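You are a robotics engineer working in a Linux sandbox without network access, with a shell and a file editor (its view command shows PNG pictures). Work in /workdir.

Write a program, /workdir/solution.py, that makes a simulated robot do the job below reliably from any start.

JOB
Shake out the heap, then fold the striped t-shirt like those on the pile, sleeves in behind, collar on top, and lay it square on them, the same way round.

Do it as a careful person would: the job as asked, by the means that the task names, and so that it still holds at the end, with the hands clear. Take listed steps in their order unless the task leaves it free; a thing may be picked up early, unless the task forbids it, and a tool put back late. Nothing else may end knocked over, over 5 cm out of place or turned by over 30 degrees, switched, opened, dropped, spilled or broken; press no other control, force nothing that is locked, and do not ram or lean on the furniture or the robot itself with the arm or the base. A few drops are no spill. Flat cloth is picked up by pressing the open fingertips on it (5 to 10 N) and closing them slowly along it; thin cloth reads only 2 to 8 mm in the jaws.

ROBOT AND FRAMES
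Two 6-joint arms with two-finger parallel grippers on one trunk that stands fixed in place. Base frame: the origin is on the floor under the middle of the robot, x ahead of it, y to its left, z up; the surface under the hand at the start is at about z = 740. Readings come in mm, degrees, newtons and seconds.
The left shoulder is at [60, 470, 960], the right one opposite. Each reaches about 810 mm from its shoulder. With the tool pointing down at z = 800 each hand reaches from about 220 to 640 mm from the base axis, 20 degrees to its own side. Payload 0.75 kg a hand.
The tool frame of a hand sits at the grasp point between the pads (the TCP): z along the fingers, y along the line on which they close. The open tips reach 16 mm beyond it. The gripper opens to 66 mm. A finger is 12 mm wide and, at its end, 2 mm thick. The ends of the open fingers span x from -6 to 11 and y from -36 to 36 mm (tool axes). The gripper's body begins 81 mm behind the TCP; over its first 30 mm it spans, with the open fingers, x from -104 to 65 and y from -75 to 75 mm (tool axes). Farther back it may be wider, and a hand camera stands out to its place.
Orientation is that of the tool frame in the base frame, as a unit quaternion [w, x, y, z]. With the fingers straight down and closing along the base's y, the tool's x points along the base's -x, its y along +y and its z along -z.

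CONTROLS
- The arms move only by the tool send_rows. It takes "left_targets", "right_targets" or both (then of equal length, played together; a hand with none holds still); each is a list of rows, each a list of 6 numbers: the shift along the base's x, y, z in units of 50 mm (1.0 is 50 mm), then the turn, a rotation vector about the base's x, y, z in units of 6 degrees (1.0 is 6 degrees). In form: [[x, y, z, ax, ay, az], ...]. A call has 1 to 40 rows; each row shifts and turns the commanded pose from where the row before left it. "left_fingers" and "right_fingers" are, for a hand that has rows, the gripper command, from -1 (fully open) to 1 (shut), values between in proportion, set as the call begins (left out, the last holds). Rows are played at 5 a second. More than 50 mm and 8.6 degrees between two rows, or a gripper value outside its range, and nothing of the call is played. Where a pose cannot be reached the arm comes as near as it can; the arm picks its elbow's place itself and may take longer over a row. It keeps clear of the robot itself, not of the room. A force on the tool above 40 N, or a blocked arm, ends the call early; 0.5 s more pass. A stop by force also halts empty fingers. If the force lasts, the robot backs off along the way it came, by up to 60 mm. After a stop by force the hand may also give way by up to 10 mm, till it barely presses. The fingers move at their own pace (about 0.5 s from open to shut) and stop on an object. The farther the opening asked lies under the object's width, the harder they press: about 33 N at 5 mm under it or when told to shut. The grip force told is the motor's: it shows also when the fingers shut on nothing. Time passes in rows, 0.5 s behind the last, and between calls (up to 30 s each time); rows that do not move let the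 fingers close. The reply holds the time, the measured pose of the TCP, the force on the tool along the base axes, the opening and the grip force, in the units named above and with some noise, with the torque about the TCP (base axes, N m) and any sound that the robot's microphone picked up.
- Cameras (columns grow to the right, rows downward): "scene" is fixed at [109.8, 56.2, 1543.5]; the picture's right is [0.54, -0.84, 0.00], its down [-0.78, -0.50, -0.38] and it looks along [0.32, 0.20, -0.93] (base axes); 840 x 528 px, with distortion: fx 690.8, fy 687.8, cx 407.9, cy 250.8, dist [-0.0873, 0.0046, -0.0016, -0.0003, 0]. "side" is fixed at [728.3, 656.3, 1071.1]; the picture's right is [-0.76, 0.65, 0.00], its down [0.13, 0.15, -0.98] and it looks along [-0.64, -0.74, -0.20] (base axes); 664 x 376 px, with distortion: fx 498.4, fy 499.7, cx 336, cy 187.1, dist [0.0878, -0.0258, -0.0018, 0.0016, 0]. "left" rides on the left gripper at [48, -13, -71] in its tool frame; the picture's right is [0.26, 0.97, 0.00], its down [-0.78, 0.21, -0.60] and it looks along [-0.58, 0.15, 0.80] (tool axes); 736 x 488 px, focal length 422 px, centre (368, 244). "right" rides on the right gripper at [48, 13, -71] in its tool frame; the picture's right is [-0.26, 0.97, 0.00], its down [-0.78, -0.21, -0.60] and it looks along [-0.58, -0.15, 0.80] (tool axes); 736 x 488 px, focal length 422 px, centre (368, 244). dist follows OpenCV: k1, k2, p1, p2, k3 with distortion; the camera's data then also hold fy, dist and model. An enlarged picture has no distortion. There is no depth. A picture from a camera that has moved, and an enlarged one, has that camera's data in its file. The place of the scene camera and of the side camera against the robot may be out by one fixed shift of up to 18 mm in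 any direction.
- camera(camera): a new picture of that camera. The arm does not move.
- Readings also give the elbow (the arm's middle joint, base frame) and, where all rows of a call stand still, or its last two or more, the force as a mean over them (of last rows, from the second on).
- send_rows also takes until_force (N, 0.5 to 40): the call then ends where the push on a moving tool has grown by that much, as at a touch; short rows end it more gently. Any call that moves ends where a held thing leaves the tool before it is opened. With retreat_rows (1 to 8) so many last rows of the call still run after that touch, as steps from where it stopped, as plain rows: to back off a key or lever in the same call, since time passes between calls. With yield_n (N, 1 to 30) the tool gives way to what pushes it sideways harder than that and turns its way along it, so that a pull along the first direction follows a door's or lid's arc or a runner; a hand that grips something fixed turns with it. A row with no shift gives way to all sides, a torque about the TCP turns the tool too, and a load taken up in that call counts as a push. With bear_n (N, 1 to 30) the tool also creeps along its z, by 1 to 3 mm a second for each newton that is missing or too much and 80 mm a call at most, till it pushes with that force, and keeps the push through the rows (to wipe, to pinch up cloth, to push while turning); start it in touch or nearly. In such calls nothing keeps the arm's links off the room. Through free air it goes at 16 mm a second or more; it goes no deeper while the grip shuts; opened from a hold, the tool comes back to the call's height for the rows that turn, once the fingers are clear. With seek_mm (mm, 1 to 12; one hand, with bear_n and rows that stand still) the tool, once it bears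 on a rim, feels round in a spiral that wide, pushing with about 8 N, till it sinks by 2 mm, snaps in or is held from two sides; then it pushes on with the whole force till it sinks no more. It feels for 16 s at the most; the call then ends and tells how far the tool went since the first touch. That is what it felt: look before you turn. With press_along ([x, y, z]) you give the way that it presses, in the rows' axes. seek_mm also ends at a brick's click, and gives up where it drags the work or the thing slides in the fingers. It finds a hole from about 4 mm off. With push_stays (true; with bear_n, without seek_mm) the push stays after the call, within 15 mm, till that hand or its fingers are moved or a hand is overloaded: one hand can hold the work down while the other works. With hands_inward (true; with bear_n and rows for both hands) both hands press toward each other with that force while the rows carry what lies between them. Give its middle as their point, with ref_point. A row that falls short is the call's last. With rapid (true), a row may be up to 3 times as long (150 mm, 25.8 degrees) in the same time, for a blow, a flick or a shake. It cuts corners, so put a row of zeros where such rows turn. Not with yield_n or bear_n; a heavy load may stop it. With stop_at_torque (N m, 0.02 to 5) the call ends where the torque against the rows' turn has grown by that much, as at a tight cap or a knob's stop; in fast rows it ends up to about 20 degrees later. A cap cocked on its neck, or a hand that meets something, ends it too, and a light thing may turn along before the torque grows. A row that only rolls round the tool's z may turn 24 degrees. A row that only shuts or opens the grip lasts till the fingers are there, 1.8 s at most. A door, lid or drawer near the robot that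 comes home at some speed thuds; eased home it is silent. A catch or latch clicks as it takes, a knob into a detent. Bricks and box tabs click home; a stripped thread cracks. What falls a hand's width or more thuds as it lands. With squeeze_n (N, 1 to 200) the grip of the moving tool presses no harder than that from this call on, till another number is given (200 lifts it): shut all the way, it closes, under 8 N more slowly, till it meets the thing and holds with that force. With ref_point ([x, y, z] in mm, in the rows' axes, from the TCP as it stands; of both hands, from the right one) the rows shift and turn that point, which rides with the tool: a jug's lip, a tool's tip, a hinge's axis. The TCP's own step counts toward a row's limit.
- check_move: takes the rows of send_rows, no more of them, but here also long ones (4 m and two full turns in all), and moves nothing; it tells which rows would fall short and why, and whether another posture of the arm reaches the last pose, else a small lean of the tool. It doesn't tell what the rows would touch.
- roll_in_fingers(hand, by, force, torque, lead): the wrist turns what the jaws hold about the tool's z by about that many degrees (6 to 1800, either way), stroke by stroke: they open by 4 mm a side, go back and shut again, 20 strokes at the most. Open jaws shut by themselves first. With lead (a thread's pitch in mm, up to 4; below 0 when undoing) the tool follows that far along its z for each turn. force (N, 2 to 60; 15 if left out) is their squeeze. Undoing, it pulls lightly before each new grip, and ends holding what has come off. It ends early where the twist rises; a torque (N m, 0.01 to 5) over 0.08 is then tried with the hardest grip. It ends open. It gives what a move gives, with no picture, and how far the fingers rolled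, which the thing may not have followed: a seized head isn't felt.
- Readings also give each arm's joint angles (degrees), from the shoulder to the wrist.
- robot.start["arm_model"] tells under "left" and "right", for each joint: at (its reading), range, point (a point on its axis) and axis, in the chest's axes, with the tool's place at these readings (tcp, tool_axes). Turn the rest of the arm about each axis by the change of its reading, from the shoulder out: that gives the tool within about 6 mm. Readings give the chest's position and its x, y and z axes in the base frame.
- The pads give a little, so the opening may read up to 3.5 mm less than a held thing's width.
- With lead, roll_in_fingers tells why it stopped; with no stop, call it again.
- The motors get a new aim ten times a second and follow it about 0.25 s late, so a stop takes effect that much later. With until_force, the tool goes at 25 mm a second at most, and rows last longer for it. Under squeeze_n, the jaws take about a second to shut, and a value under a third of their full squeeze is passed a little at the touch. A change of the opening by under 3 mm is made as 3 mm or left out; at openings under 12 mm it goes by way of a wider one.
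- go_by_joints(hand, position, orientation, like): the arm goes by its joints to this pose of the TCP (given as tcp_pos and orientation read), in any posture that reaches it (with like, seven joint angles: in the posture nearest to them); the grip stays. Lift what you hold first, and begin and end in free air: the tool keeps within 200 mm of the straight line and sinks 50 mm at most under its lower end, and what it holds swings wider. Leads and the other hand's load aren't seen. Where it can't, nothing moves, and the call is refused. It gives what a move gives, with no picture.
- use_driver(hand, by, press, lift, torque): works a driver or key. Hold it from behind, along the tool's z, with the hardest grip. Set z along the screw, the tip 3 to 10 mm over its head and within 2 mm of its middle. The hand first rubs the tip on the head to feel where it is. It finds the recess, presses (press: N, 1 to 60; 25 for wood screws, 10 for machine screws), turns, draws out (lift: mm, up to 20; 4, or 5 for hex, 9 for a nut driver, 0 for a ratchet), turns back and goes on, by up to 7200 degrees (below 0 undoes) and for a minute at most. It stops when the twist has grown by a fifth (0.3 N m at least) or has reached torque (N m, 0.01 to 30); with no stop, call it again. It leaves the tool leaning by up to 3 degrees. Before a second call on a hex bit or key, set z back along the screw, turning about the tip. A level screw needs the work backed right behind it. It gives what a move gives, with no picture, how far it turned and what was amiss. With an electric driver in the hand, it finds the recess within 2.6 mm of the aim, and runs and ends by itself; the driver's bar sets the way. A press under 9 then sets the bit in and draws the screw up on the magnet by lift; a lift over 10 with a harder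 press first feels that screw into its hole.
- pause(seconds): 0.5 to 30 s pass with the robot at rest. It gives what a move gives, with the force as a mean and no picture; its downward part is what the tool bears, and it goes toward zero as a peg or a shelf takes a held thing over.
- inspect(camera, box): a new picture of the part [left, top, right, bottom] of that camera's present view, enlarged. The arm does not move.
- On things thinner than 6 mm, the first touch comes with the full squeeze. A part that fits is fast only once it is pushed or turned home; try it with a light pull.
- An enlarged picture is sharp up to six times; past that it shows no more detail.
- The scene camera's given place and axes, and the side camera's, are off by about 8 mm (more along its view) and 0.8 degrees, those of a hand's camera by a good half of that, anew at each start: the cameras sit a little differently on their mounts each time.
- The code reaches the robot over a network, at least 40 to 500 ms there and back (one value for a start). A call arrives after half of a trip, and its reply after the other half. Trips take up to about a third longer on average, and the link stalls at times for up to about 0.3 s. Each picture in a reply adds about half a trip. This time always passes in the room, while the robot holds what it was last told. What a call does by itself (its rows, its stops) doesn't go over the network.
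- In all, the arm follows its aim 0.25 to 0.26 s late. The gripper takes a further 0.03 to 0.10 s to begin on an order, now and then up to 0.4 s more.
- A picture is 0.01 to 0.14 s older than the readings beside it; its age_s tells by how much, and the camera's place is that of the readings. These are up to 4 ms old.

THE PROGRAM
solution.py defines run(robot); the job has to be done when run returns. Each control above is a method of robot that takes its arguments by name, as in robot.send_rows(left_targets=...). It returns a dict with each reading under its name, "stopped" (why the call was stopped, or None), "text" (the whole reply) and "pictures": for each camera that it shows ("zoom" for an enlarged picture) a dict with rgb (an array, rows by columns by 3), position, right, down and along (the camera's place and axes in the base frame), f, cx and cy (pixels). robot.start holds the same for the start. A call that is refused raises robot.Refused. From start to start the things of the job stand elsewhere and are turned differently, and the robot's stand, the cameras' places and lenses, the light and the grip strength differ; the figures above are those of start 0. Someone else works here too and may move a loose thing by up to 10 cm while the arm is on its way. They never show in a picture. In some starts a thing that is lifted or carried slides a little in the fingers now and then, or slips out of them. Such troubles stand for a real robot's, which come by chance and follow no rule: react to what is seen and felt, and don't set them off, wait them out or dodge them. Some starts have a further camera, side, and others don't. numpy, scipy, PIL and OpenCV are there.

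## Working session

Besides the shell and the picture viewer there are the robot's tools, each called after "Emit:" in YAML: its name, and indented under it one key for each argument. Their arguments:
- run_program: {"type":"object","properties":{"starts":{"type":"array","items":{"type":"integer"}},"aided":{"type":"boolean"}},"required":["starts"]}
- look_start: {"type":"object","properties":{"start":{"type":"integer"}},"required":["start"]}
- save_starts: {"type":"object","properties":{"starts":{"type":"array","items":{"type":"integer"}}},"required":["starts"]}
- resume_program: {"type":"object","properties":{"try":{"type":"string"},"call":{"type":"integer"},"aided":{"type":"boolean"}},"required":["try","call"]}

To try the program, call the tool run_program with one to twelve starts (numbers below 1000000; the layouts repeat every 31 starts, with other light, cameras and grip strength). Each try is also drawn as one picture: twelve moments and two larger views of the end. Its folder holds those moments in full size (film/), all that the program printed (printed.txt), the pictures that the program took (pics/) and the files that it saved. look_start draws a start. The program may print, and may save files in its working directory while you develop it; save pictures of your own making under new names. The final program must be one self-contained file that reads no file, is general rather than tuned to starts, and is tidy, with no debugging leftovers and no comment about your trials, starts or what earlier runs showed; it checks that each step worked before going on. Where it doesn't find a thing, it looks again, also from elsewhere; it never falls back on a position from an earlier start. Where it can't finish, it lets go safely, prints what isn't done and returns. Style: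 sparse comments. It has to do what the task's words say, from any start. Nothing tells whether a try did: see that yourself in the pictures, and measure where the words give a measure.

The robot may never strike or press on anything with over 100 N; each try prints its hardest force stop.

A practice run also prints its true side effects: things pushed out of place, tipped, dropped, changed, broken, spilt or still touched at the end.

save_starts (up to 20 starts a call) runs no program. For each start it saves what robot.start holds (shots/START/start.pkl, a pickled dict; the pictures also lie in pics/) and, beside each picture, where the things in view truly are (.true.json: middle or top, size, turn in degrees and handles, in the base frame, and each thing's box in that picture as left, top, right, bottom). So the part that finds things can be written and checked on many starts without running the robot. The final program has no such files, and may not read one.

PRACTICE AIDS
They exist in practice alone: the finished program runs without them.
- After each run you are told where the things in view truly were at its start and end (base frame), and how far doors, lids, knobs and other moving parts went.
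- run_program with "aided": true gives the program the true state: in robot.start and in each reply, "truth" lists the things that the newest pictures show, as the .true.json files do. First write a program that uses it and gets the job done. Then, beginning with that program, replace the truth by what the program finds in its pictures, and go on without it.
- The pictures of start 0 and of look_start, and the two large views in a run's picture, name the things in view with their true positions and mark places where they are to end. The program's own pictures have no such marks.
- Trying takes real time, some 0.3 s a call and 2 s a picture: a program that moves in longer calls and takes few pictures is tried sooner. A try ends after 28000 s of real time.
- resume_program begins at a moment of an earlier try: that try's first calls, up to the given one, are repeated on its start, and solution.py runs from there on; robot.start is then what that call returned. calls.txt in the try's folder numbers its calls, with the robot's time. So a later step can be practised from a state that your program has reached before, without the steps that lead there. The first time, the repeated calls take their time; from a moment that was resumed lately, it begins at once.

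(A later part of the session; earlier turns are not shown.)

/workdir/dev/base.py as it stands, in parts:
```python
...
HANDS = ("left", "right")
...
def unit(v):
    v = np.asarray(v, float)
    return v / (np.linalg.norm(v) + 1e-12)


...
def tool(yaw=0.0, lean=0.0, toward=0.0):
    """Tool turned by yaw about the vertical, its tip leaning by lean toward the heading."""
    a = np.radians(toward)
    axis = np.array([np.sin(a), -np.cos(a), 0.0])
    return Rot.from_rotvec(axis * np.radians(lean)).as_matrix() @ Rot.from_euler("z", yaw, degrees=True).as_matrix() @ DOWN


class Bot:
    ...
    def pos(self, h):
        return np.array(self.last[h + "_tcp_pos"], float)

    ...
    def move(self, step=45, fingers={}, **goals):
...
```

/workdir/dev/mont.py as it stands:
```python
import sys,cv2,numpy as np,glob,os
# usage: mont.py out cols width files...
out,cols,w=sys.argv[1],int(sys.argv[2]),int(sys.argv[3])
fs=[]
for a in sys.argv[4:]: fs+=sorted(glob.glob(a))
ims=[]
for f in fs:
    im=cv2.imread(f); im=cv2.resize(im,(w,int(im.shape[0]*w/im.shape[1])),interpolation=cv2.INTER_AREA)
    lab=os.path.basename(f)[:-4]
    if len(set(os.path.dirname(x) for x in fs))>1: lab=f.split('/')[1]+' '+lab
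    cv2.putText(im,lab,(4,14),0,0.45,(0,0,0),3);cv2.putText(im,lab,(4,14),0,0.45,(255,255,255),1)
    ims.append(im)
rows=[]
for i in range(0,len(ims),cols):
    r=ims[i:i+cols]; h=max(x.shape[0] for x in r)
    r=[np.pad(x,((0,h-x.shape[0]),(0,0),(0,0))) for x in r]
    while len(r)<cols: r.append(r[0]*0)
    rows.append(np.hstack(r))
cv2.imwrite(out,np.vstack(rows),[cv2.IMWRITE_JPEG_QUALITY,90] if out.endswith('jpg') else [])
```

View /workdir/view/m.jpg

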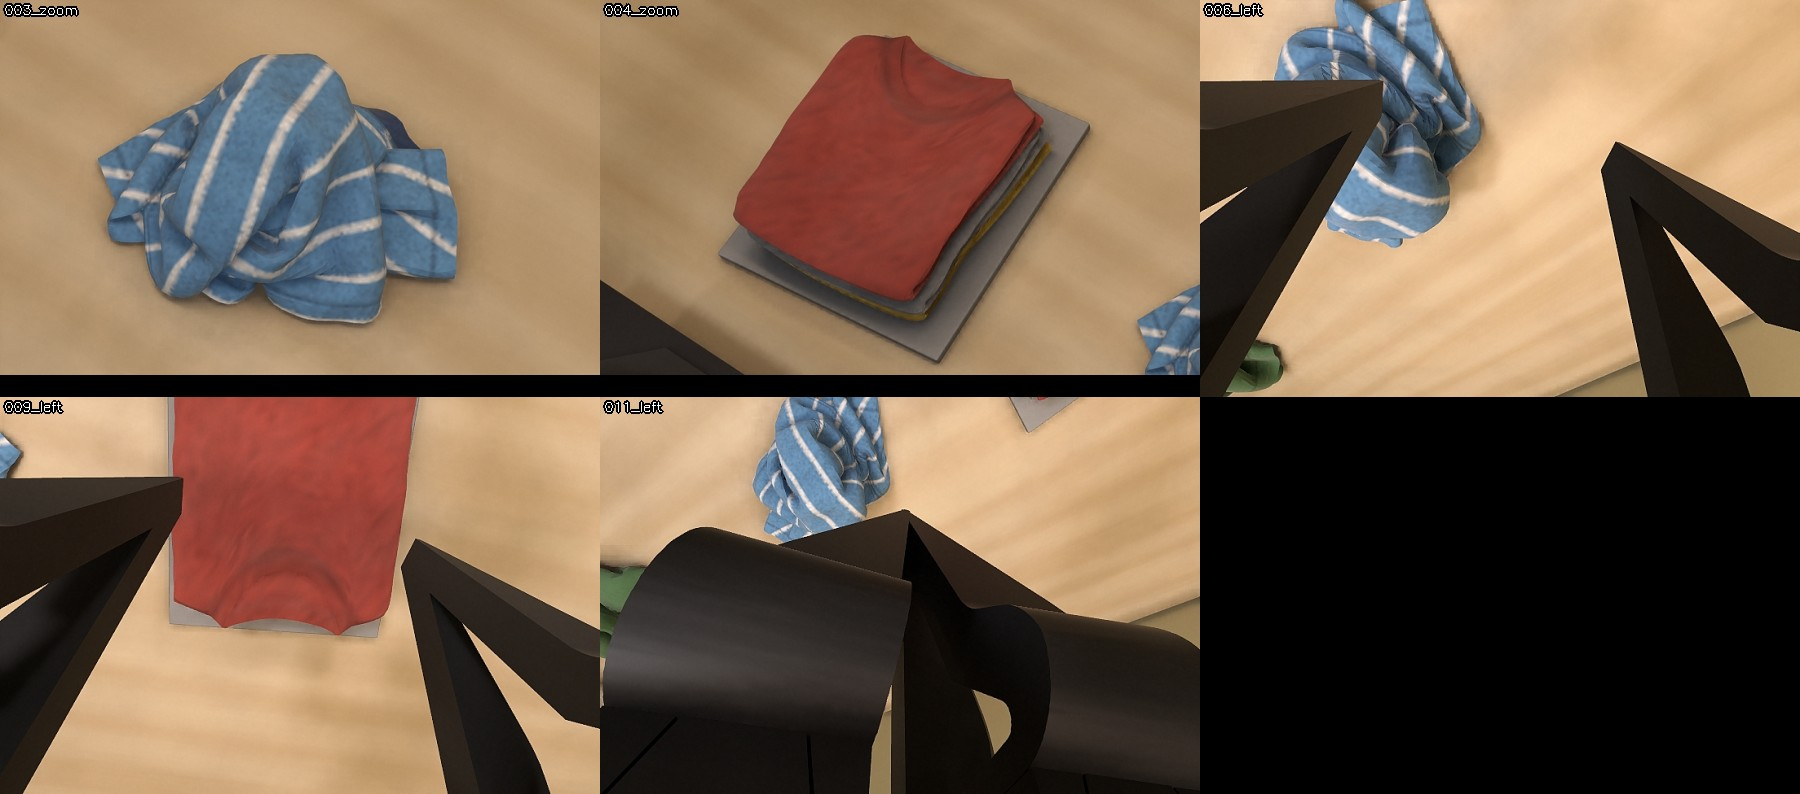

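```bash
cd /workdir; cat >> dev/base.py <<'E'

    def send(self, **kw):
        self.last = self.robot.send_rows(**kw)
        return self.last

    def still(self, hands, n, **kw):
        return self.send(**{h + "_targets": [[0] * 6] * n for h in hands}, **kw)

    def say(self, tag=""):
        r = self.last
        print(f"{tag} t={r['t']} real={time.time()-self.t0:.0f} stop={r['stopped']}", *[f"{h[0]}: {self.pos(h)} cmd{self.cmd[h][0]} F{r[h+'_ft_force']} w{r[h+'_gripper_width']} g{r[h+'_grasp_force']}" for h in HANDS])
        extra = [l for l in r['text'].split('\n') if not l.startswith(('t:', 'left_', 'right_', 'chest', 'left joints', 'right joints'))]
        if extra: print('   ', extra)
        s = shirt(r)
        if s: print('    shirt', s['centre'], 'hem', s['own_corners'][:2], 'slv', s['own_corners'][2:], 'neck', s['neck'], s['lies_open'], s['top_z'])


def shirt(r):
    for t in r.get('truth') or []:
        if t['name'].startswith('striped'):
            return t
E
cat dev/base.py > solution.py; cat >> solution.py <<'E'

def run(robot):
    b = Bot(robot)
    s = shirt(robot.start)
    A, B = np.array(s['own_corners'][2]), np.array(s['own_corners'][3])
    c = np.array(s['centre'])
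    A = A + unit((c-A)*[1,1,0])*20; B = B + unit((c-B)*[1,1,0])*15
    Rl, Rr = tool(0), tool(0)
    b.move(left=(B+[0,0,140], Rl), right=(A+[0,0,140], Rr)); b.say('above')
    robot.camera(camera='left'); robot.camera(camera='right')
    b.move(left=(B+[0,0,40], Rl), right=(A+[0,0,40], Rr), step=25); b.say('near')
    robot.camera(camera='left'); robot.camera(camera='right')
    b.still(HANDS, 12, bear_n=7); b.say('bear')
    robot.camera(camera='left'); robot.camera(camera='right')
    b.still(HANDS, 8, bear_n=7, left_fingers=1, right_fingers=1); b.say('shut')
    robot.camera(camera='left'); robot.camera(camera='right')
    b.cmd = {h:(b.pos(h), b.cmd[h][1]) for h in HANDS}
    b.move(left=(B+[0,0,120], Rl), right=(A+[0,0,120], Rr), step=25); b.say('lift')
    robot.camera(camera='side'); robot.camera(camera='scene')
    b.move(left=([400,150,1150], Rl), right=([400,-150,1150], Rr), step=35); b.say('high')
    robot.camera(camera='side'); robot.camera(camera='scene')
    for w in (180,210,230):
        b.move(left=([400,w,1200], Rl), right=([400,-w,1200], Rr), step=25); b.say('wide')
        robot.camera(camera='side'); robot.camera(camera='scene')
E
```

```text
(no output)
```

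Emit:
run_program:
  starts: [21]
  aided: true

```text
start 21: the program ran to its end; ended at 26 s after 27 calls; force stops 1, the hardest at 40 N; side effects: kid tee is still touched; picture: runs/004_start21/film.png
truly, at the start (base frame, mm): striped t-shirt middle [421.0, -4.0, 772.0], its own corners (two of the hem, then the upper outer ends) [[343.0, -18.0, 741.0], [414.0, -2.0, 741.0], [481.0, -97.0, 741.0], [358.0, 66.0, 741.0]], the middle of its top edge [507.0, -17.0, 745.0], 21% lying open; yo-yo middle [240.0, -320.0, 755.0], turned 90.0 degrees; folded red t-shirt middle [380.0, 468.0, 801.0], turned -120.0 degrees; folded grey t-shirt middle [379.0, 466.0, 780.0], turned -120.0 degrees; green shorts middle [423.0, -419.0, 768.0], its own corners (two of the hem, then the upper outer ends) [[377.0, -402.0, 741.0], [404.0, -511.0, 741.0], [454.0, -472.0, 743.0], [471.0, -435.0, 741.0]], the middle of its top edge [543.0, -430.0, 756.0], 25% lying open; folded yellow t-shirt middle [382.0, 467.0, 759.0], turned -121.0 degrees; t-shirt board middle [382.0, 465.0, 744.0], turned -120.0 degrees; whistle middle [213.0, -441.0, 749.0], turned -98.0 degrees
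truly, at the end (base frame, mm): striped t-shirt middle [382.0, 8.0, 1033.0], its own corners (two of the hem, then the upper outer ends) [[353.0, 151.0, 845.0], [331.0, -135.0, 865.0], [403.0, -174.0, 1102.0], [374.0, 194.0, 1099.0]], the middle of its top edge [400.0, -3.0, 1007.0], 18% lying open; yo-yo middle [240.0, -320.0, 755.0], turned 90.0 degrees; green shorts middle [423.0, -419.0, 768.0], its own corners (two of the hem, then the upper outer ends) [[377.0, -402.0, 741.0], [404.0, -511.0, 741.0], [454.0, -472.0, 743.0], [471.0, -435.0, 741.0]], the middle of its top edge [543.0, -430.0, 756.0], 25% lying open; folded red t-shirt middle [380.0, 468.0, 801.0], turned -120.0 degrees
28.7] cmd[368.   54.9 861. ] F[-0.9, 0.7, -7.7] w5.6 g20.6 r: [462.2 -89.1 820. ] cmd[470.2 -80.2 861. ] F[-0.1, 0.8, -8.2] w4.5 g31.9
    shirt [405.0, -3.0, 787.0] hem [[340.0, -17.0, 742.0], [419.0, -21.0, 741.0]] slv [[472.0, -90.0, 795.0], [343.0, 84.0, 801.0]] neck [485.0, 8.0, 742.0] 0.22 839.0
high t=20.7 real=234 stop=None l: [ 392.7  141.6 1137.9] cmd[ 400.  150. 1150.] F[-15.6, 6.4, -13.7] w5.4 g19.7 r: [ 395.7 -143.9 1136.9] cmd[ 400. -150. 1150.] F[-16.6, -8.6, -14.0] w4.5 g31.7
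    shirt [391.0, 38.0, 1064.0] hem [[404.0, 107.0, 896.0], [336.0, -38.0, 917.0]] slv [[406.0, -142.0, 1113.0], [375.0, 162.0, 1113.0]] neck [405.0, 12.0, 1008.0] 0.18 1157.0
wide t=22.4 real=251 stop=None l: [ 390.8  146.4 1152.7] cmd[ 400.  180. 1200.] F[-14.9, 0.5, -12.2] w4.8 g32.9 r: [ 391.2 -150.2 1155.9] cmd[ 400. -180. 1200.] F[-14.5, -1.1, -13.8] w4.6 g32.7
    ['left hand out of reach, approached as far as the arm can: row 2 (row 2: joint 5 at its end (1 is at the shoulder); short by 20.0 mm and 0.0 degrees)', 'right hand out of reach, approached as far as the arm can: row 2 (row 2: joint 5 at its end (1 is at the shoulder); short by 17.0 mm and 0.0 degrees)']
    shirt [388.0, 37.0, 1081.0] hem [[396.0, 107.0, 914.0], [341.0, -30.0, 934.0]] slv [[400.0, -148.0, 1130.0], [373.0, 167.0, 1127.0]] neck [403.0, 11.0, 1028.0] 0.18 1175.0
wide t=24.3 real=273 stop=stopped in row 2 (left hand): the force on the tool passed its limit at 40 N (the readings are from after the stop); the commanded pose is now the measured one l: [ 389.9  159.6 1139.1] cmd[ 400.  210. 1200.] F[-11.3, 10.5, -10.1] w4.0 g33.1 r: [ 392.3 -163.9 1143.5] cmd[ 400. -210. 1200.] F[-16.5, -15.9, -16.7] w4.5 g32.3
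    ['stops so far: 1, the hardest at 40 N', 'stopped in row 2 (left hand): the force on the tool passed its limit at 40 N (the readings are from after the stop); the commanded pose is now the measured one']
    shirt [383.0, 8.0, 1040.0] hem [[343.0, 152.0, 858.0], [369.0, -127.0, 868.0]] slv [[401.0, -162.0, 1117.0], [373.0, 181.0, 1111.0]] neck [412.0, -5.0, 1013.0] 0.2 1163.0
wide t=25.8 real=287 stop=None l: [ 392.   171.7 1125.8] cmd[ 400.  230. 1200.] F[18.4, -18.0, 12.8] w4.0 g33.2 r: [ 394.9 -175.2 1129.1] cmd[ 400. -230. 1200.] F[19.5, 19.5, 15.2] w4.5 g32.1
    ['stops so far: 1, the hardest at 40 N']
    shirt [382.0, 8.0, 1033.0] hem [[354.0, 152.0, 845.0], [330.0, -131.0, 866.0]] slv [[403.0, -174.0, 1103.0], [374.0, 194.0, 1099.0]] neck [402.0, -3.0, 1007.0] 0.18 1149.0
```

```bash
cd /workdir; cut -c1-330 runs/004_start21/printed.txt | head -16; ls runs/004_start21/pics | grep png; python3 dev/mont.py view/m.jpg 4 480 'runs/004_start21/pics/00[1-9]_*.png' 'runs/004_start21/pics/0[1-9]?_*.png'
```

```text
above t=1.9 real=3 stop=None l: [364.7  62.7 880.9] cmd[368.   54.9 881. ] F[-9.6, 12.7, 0.5] w65.9 g0.0 r: [465.8 -79.6 885.8] cmd[470.2 -80.2 881. ] F[-18.1, -16.7, -2.0] w65.9 g0.1
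    shirt [421.0, -4.0, 772.0] hem [[343.0, -18.0, 741.0], [414.0, -2.0, 741.0]] slv [[481.0, -97.0, 741.0], [358.0, 66.0, 741.0]] neck [507.0, -17.0, 745.0] 0.21 851.0
near t=4.1 real=12 stop=None l: [367.   57.  786.6] cmd[368.   54.9 781. ] F[2.0, -2.4, 3.2] w65.9 g0.0 r: [467.6 -78.9 788.9] cmd[470.2 -80.2 781. ] F[2.4, 2.7, 5.2] w65.9 g0.0
    shirt [418.0, -3.0, 767.0] hem [[343.0, -18.0, 741.0], [414.0, -2.0, 741.0]] slv [[481.0, -97.0, 741.0], [358.0, 66.0, 741.0]] neck [507.0, -17.0, 745.0] 0.21 829.0
bear t=7.7 real=53 stop=None l: [368.4  54.8 764.1] cmd[368.   54.9 781. ] F[-1.7, 3.3, 10.5] w65.9 g0.0 r: [469.8 -76.9 762.1] cmd[470.2 -80.2 781. ] F[-1.6, -2.2, 9.7] w65.8 g0.1
    shirt [417.0, -3.0, 761.0] hem [[343.0, -19.0, 741.0], [416.0, -5.0, 741.0]] slv [[481.0, -97.0, 741.0], [358.0, 66.0, 741.0]] neck [509.0, -18.0, 745.0] 0.2 816.0
shut t=15.6 real=165 stop=None l: [369.   52.4 762.8] cmd[368.   54.9 781. ] F[-1.6, 4.2, 11.7] w6.1 g21.3 r: [470.  -75.  761.3] cmd[470.2 -80.2 781. ] F[-2.1, -0.1, 11.6] w7.5 g3.4
    shirt [417.0, -6.0, 760.0] hem [[343.0, -19.0, 742.0], [420.0, -14.0, 741.0]] slv [[481.0, -76.0, 741.0], [355.0, 75.0, 744.0]] neck [509.0, -21.0, 743.0] 0.2 808.0
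lift t=17.7 real=197 stop=None l: [360.2  64.8 828.7] cmd[368.   54.9 861. ] F[-0.9, 0.7, -7.7] w5.6 g20.6 r: [462.2 -89.1 820. ] cmd[470.2 -80.2 861. ] F[-0.1, 0.8, -8.2] w4.5 g31.9
    shirt [405.0, -3.0, 787.0] hem [[340.0, -17.0, 742.0], [419.0, -21.0, 741.0]] slv [[472.0, -90.0, 795.0], [343.0, 84.0, 801.0]] neck [485.0, 8.0, 742.0] 0.22 839.0
high t=20.7 real=234 stop=None l: [ 392.7  141.6 1137.9] cmd[ 400.  150. 1150.] F[-15.6, 6.4, -13.7] w5.4 g19.7 r: [ 395.7 -143.9 1136.9] cmd[ 400. -150. 1150.] F[-16.6, -8.6, -14.0] w4.5 g31.7
    shirt [391.0, 38.0, 1064.0] hem [[404.0, 107.0, 896.0], [336.0, -38.0, 917.0]] slv [[406.0, -142.0, 1113.0], [375.0, 162.0, 1113.0]] neck [405.0, 12.0, 1008.0] 0.18 1157.0
wide t=22.4 real=251 stop=None l: [ 390.8  146.4 1152.7] cmd[ 400.  180. 1200.] F[-14.9, 0.5, -12.2] w4.8 g32.9 r: [ 391.2 -150.2 1155.9] cmd[ 400. -180. 1200.] F[-14.5, -1.1, -13.8] w4.6 g32.7
    ['left hand out of reach, approached as far as the arm can: row 2 (row 2: joint 5 at its end (1 is at the shoulder); short by 20.0 mm and 0.0 degrees)', 'right hand out of reach, approached as far as the arm can: row 2 (row 2: joint 5 at its end (1 is at the shoulder); short by 17.0 mm and 0.0 degrees)']
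    shirt [388.0, 37.0, 1081.0] hem [[396.0, 107.0, 914.0], [341.0, -30.0, 934.0]] slv [[400.0, -148.0, 1130.0], [373.0, 167.0, 1127.0]] neck [403.0, 11.0, 1028.0] 0.18 1175.0
wide t=24.3 real=273 stop=stopped in row 2 (left hand): the force on the tool passed its limit at 40 N (the readings are from after the stop); the commanded pose is now the measured one l: [ 389.9  159.6 1139.1] cmd[ 400.  210. 1200.] F[-11.3, 10.5, -10.1] w4.0 g33.1 r: [ 392.3 -163.9 1143.5] cmd[ 400. -210. 1200.] F[-16.5, -15.
000_left.png
000_right.png
000_scene.png
000_side.png
002_left.png
003_right.png
005_left.png
006_right.png
009_left.png
010_right.png
013_left.png
014_right.png
016_side.png
017_scene.png
019_side.png
020_scene.png
022_side.png
023_scene.png
025_side.png
026_scene.png
028_side.png
029_scene.png
```

View /workdir/view/m.jpg

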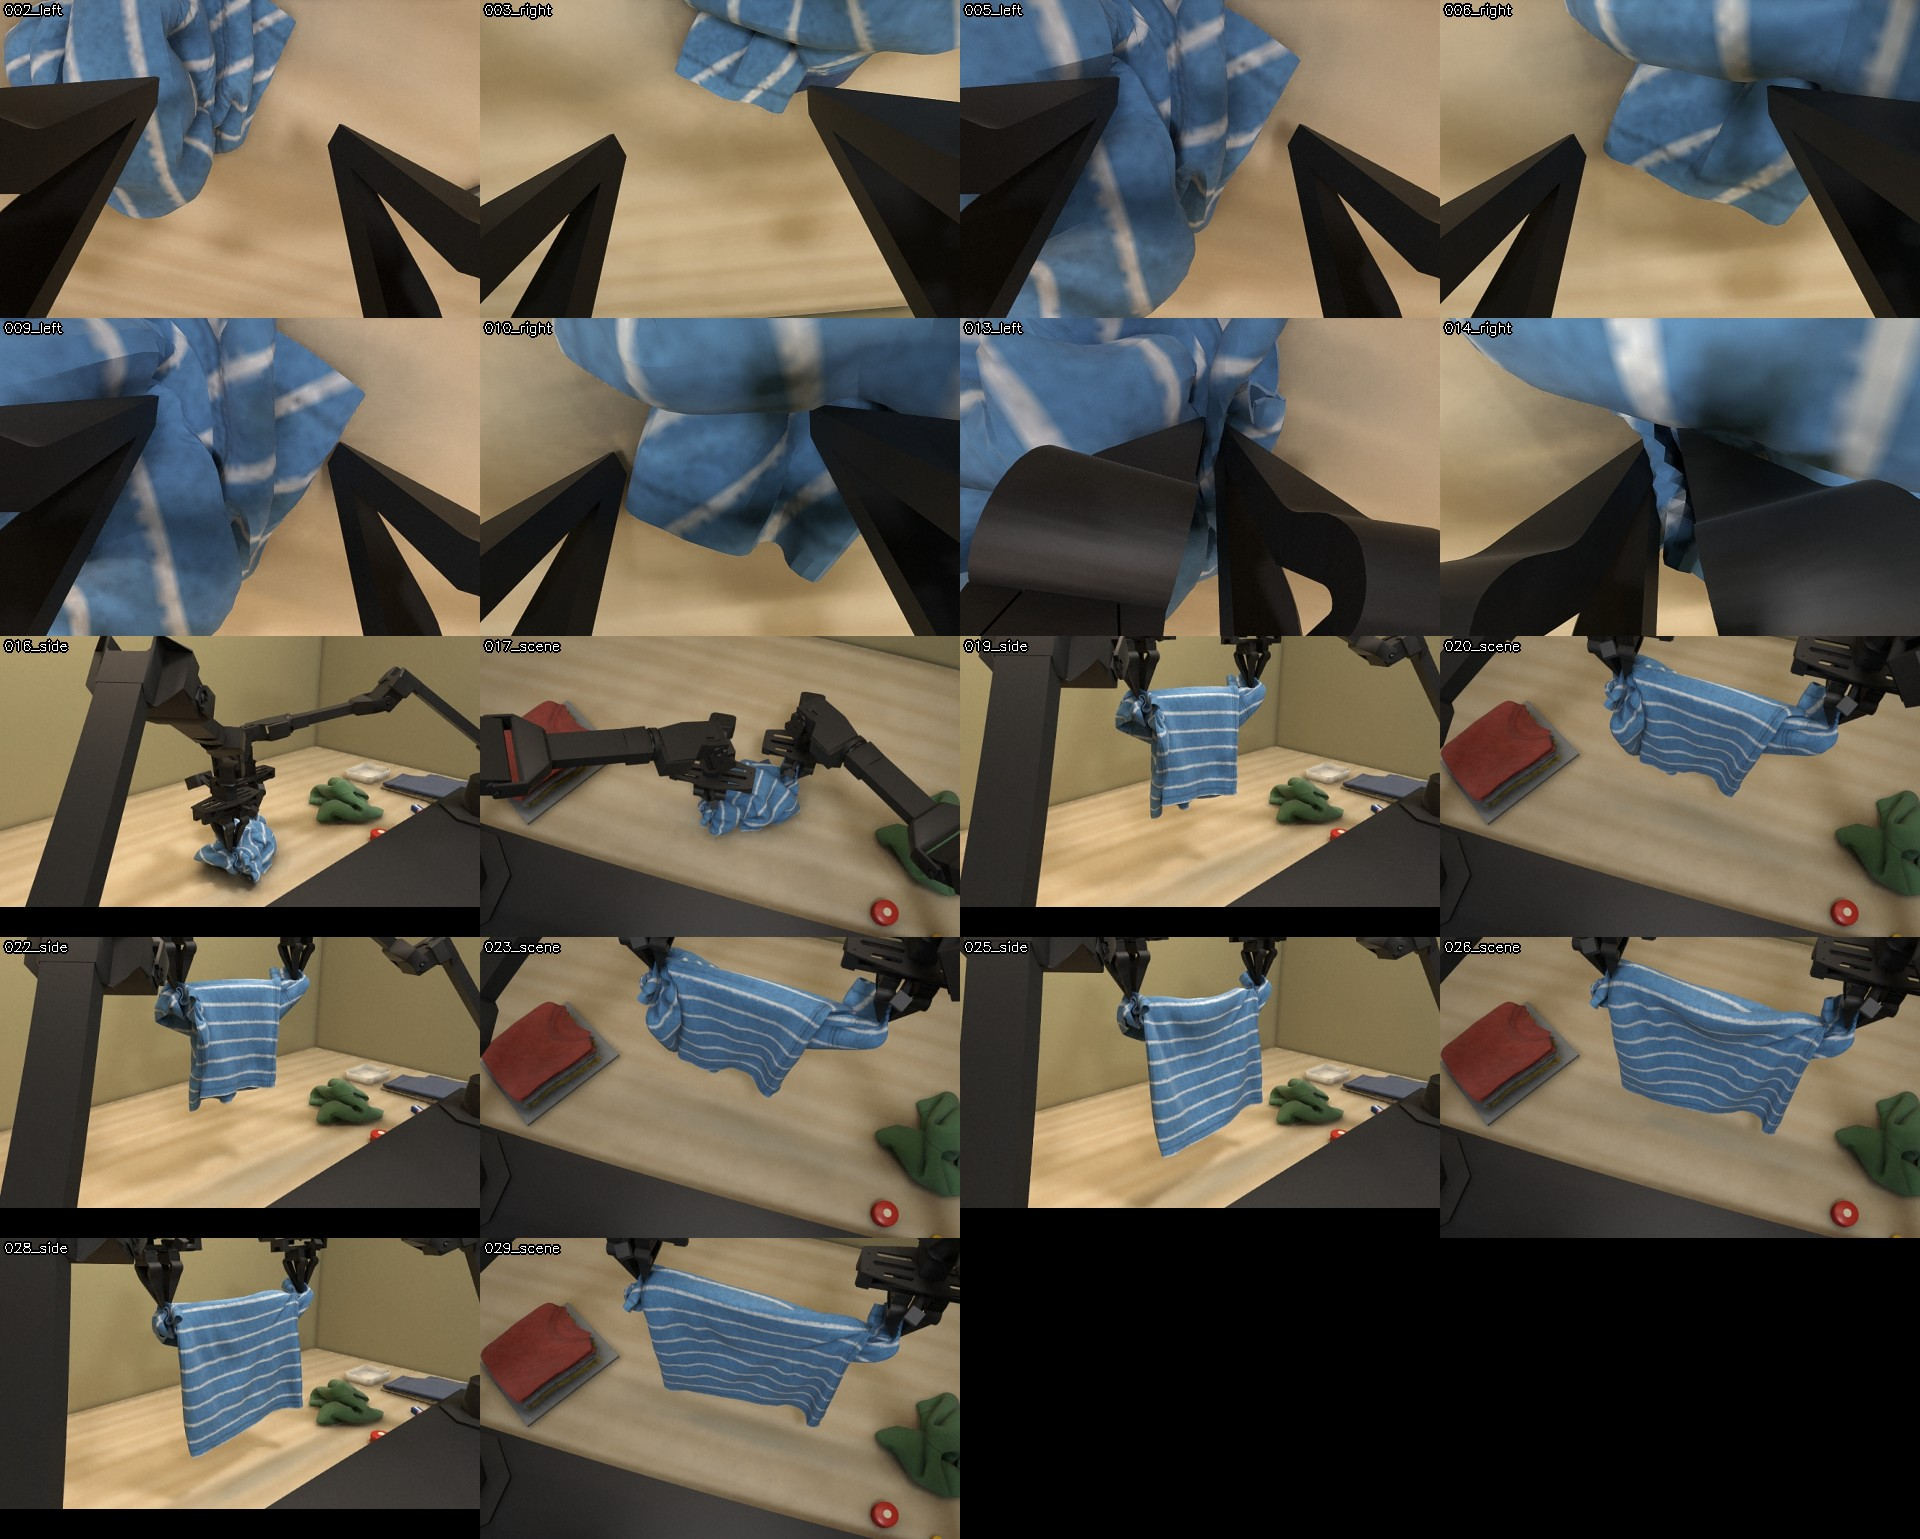

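```bash
cd /workdir; which gcc cc g++ clang tcc rustc go; pip list 2>/dev/null | head -30; cat > dev/base.py <<'E'
import time
import numpy as np
import cv2
from scipy.spatial.transform import Rotation as Rot

np.set_printoptions(suppress=True, precision=0, linewidth=200)
TABLE = 740.0
HANDS = ("left", "right")
SIDE = {"left": 1.0, "right": -1.0}
DOWN = np.diag([-1.0, 1.0, -1.0])
UP = np.array([0, 0, 1.0])
TIP = 16.0


def unit(v):
    v = np.asarray(v, float)
    return v / (np.linalg.norm(v) + 1e-12)


def heading(v):
    return float(np.degrees(np.arctan2(v[1], v[0])))


def way(a):
    return np.array([np.cos(np.radians(a)), np.sin(np.radians(a)), 0.0])


def wrap(a, span=360.0):
    return (a + span / 2) % span - span / 2


def quat_matrix(q):
    return Rot.from_quat([q[1], q[2], q[3], q[0]]).as_matrix()


def tool(yaw=0.0, lean=0.0, toward=0.0):
    """Tool turned by yaw about the vertical, its tip leaning by lean toward the heading."""
    axis = way(toward - 90)
    return Rot.from_rotvec(axis * np.radians(lean)).as_matrix() @ Rot.from_euler("z", yaw, degrees=True).as_matrix() @ DOWN


def shoulder(h):
    return np.array([60.0, 470.0 * SIDE[h], 960.0])


def margin(h, tip, R):
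    """How far (about mm) the pose of the fingertips lies inside the arm's reach."""
    w = np.asarray(tip, float) - R[:, 2] * (199.7 + TIP) - shoulder(h)
    r, d = np.hypot(w[0], w[1]), np.linalg.norm(w)
    if d > 604:
        return 604 - d
    upper = np.arctan2(r, w[2]) - np.arccos(np.clip((305.9 ** 2 + d * d - 300 ** 2) / (2 * 305.9 * d), -1, 1))
    out = unit([w[0], w[1], 0])
    fore = unit(w - 305.9 * (np.sin(upper) * out + np.cos(upper) * UP))
    bend = np.degrees(np.arccos(np.clip(fore @ R[:, 2], -1, 1)))
    return min(604 - d, (81.3 - np.degrees(upper)) * 2.0, (126 - bend) * 3.0, r - 120)


def upright(h, tip, yaw, need=12, least=0):
    """The most upright tool pose at this yaw that reaches the point, leaning away from the shoulder."""
    out = heading(np.asarray(tip) - shoulder(h))
    for lean in range(least, 75, 3):
        R = tool(yaw, lean, out)
        if margin(h, tip, R) >= need:
            break
    return R


class Bot:
    """Poses are those of the fingertips."""
    def __init__(self, robot):
        self.robot = robot
        self.last = robot.start
        self.sync()
        self.t0 = time.time()

    def sync(self, hands=HANDS):
        self.cmd = dict(getattr(self, "cmd", {}), **{h: (self.pos(h), self.rot(h)) for h in hands})

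    def pos(self, h):
        return np.array(self.last[h + "_tcp_pos"], float) + self.rot(h)[:, 2] * TIP

    def rot(self, h):
        return quat_matrix(self.last[h + "_orientation"])

    def path(self, points, step=45, turn=8, fingers={}, **kw):
        rows = {h: [] for p in points for h in p if h in HANDS}
        for goals in points:
            n = 1
            for h in rows:
                p0, R0 = self.cmd[h]
                p, R = goals.get(h, self.cmd[h])
                n = max(n, np.linalg.norm(np.asarray(p) - p0) / goals.get("step", step), np.degrees(Rot.from_matrix(R @ R0.T).magnitude()) / turn)
            n = int(np.ceil(n - 1e-6))
            for h in rows:
                p0, R0 = self.cmd[h]
                p, R = goals.get(h, self.cmd[h])
                p = np.asarray(p, float)
                w = Rot.from_matrix(R @ R0.T).as_rotvec()
                tcp = [p0 + (p - p0) * k / n - (Rot.from_rotvec(w * k / n).as_matrix() @ R0)[:, 2] * TIP for k in range(n + 1)]
                rows[h] += [list(d / 50) + list(np.degrees(w) / n / 6) for d in np.diff(tcp, axis=0)]
                self.cmd[h] = (p, R)
        for h, f in fingers.items():
            kw[h + "_fingers"] = f
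        n = len(next(iter(rows.values())))
        for i in range(0, n, 40):
            self.send(**{h + "_targets": r[i:i + 40] for h, r in rows.items()}, **kw)
            if self.last["stopped"]:
                self.sync(rows)
                break
        return self.last

    def move(self, **kw):
        return self.path([{h: kw.pop(h) for h in HANDS if h in kw}], **kw)

    def send(self, **kw):
        self.last = self.robot.send_rows(**kw)
        return self.last

    def still(self, hands, n, **kw):
        return self.send(**{h + "_targets": [[0] * 6] * n for h in hands}, **kw)

    def grip(self, hands, f, n=1, **kw):
        return self.still(hands, n, **{h + "_fingers": f for h in hands}, **kw)

    def say(self, tag=""):
        r = self.last
        print(f"{tag} t={r['t']} real={time.time()-self.t0:.0f}", *[f"{h[0]}:{self.pos(h)} e{self.pos(h)-self.cmd[h][0]} F{np.array(r[h+'_ft_force'])} w{r[h+'_gripper_width']} g{r[h+'_grasp_force']:.0f}" for h in HANDS])
        extra = [l[:170] for l in r['text'].split('\n') if not l.startswith(('t:', 'left_', 'right_', 'chest', 'left joints', 'right joints', 'stops so'))]
        if extra: print('   ', extra)
        s = shirt(r)
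        if s: print('    hem', *np.array(s['own_corners'][:2]), 'slv', *np.array(s['own_corners'][2:]), 'neck', np.array(s['neck']), s['lies_open'], s['top_z'], flush=True)

    def snap(self, *cams):
        for c in cams:
            self.robot.camera(camera=c)

    def park(self, hands=HANDS):
        self.move(**{h: ([300, 470 * SIDE[h], 1120], tool(0)) for h in hands})


def shirt(r):
    for t in r.get('truth') or []:
        if t['name'].startswith('striped'):
            return t
E
cat dev/base.py > solution.py; cat >> solution.py <<'E'

def pinch(b, goals, slow):
    hands = list(goals)
    b.move(**{h: (p + UP * 130, R) for h, (p, R) in goals.items()}, fingers={h: -0.4 for h in hands})
    b.move(**{h: (p + UP * 12, R) for h, (p, R) in goals.items()}, step=35); b.say('near')
    b.move(**{h: (p - UP * 8, R) for h, (p, R) in goals.items()}, step=10); b.say('press')
    b.snap(*hands)
    if slow:
        b.grip(hands, 0.3)
    b.grip(hands, 1, 2); b.say('shut')
    b.snap(*hands)


def run(robot):
    b = Bot(robot)
    s = shirt(robot.start)
    A, B = np.array(s['own_corners'][2]), np.array(s['own_corners'][3])
    c = np.array(s['centre']); neck = np.array(s['neck'])
    v = {421: 1, 416: 2, 371: 3, 445: 4}[int(c[0])]
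    A = A + unit((c-A)*[1,1,0])*14; B = B + unit((c-B)*[1,1,0])*10
    N = neck + unit((c-neck)*[1,1,0])*8; N[2] = 741
    ya, yb = wrap(heading(A-c), 180), wrap(heading(B-c), 180)
    if v in (1, 2):
        pinch(b, {'left': (B, upright('left', B, yb)), 'right': (A, upright('right', A, ya))}, v == 1)
        def two(x, w, z, lean=30): return {h: ([x, w * SIDE[h], z], tool(-45, lean, -45 * SIDE[h])) for h in HANDS}
        b.path([{h: (b.cmd[h][0] + UP * 120, b.cmd[h][1]) for h in HANDS}, two(420, 190, 1170)]); b.say('high')
        b.snap('side', 'scene')
        b.path([two(420, 190, 1060), two(420, 190, 1190)] * 2, step=140, rapid=True); b.say('shaken')
        b.move(**two(420, 220, 1190)); b.say('wide')
        b.snap('side', 'scene')
        b.path([two(600, 220, 1130, 45), two(280, 220, 765, 10)]); b.say('laid')
        b.snap('side', 'scene')
        b.grip(HANDS, -0.5)
        b.move(**two(280, 240, 900, 10))
    else:
        P, y = (A, ya) if v == 3 else (N, wrap(heading(N-c), 180))
        h = 'right'
        pinch(b, {h: (P, upright(h, P, y))}, v == 3)
        b.move(left=([300, 470, 1120], tool(0)), right=(b.cmd[h][0] + UP * 120, b.cmd[h][1]))
        one = lambda x, yy, z: {h: ([x, yy, z], upright(h, [x, yy, z], 0, least=30))}
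        b.move(**one(430, 0, 1270)); b.say('high')
        b.snap('side', 'scene')
        b.path([one(430, 0, 1160), one(430, 0, 1270)] * 2, step=140, turn=24, rapid=True); b.say('shaken')
        b.snap('side', 'scene')
        b.path([one(430, 100, 1180), one(430, -220, 790)]); b.say('laid')
        b.grip([h], -0.5)
        b.move(**one(430, -220, 950))
    b.park(); b.say('end')
    b.snap('side', 'scene')
E
```

```text
which: no gcc in (/usr/local/sbin:/usr/local/bin:/usr/sbin:/usr/bin:/sbin:/bin)
which: no cc in (/usr/local/sbin:/usr/local/bin:/usr/sbin:/usr/bin:/sbin:/bin)
which: no g++ in (/usr/local/sbin:/usr/local/bin:/usr/sbin:/usr/bin:/sbin:/bin)
which: no clang in (/usr/local/sbin:/usr/local/bin:/usr/sbin:/usr/bin:/sbin:/bin)
which: no tcc in (/usr/local/sbin:/usr/local/bin:/usr/sbin:/usr/bin:/sbin:/bin)
which: no rustc in (/usr/local/sbin:/usr/local/bin:/usr/sbin:/usr/bin:/sbin:/bin)
which: no go in (/usr/local/sbin:/usr/local/bin:/usr/sbin:/usr/bin:/sbin:/bin)
```

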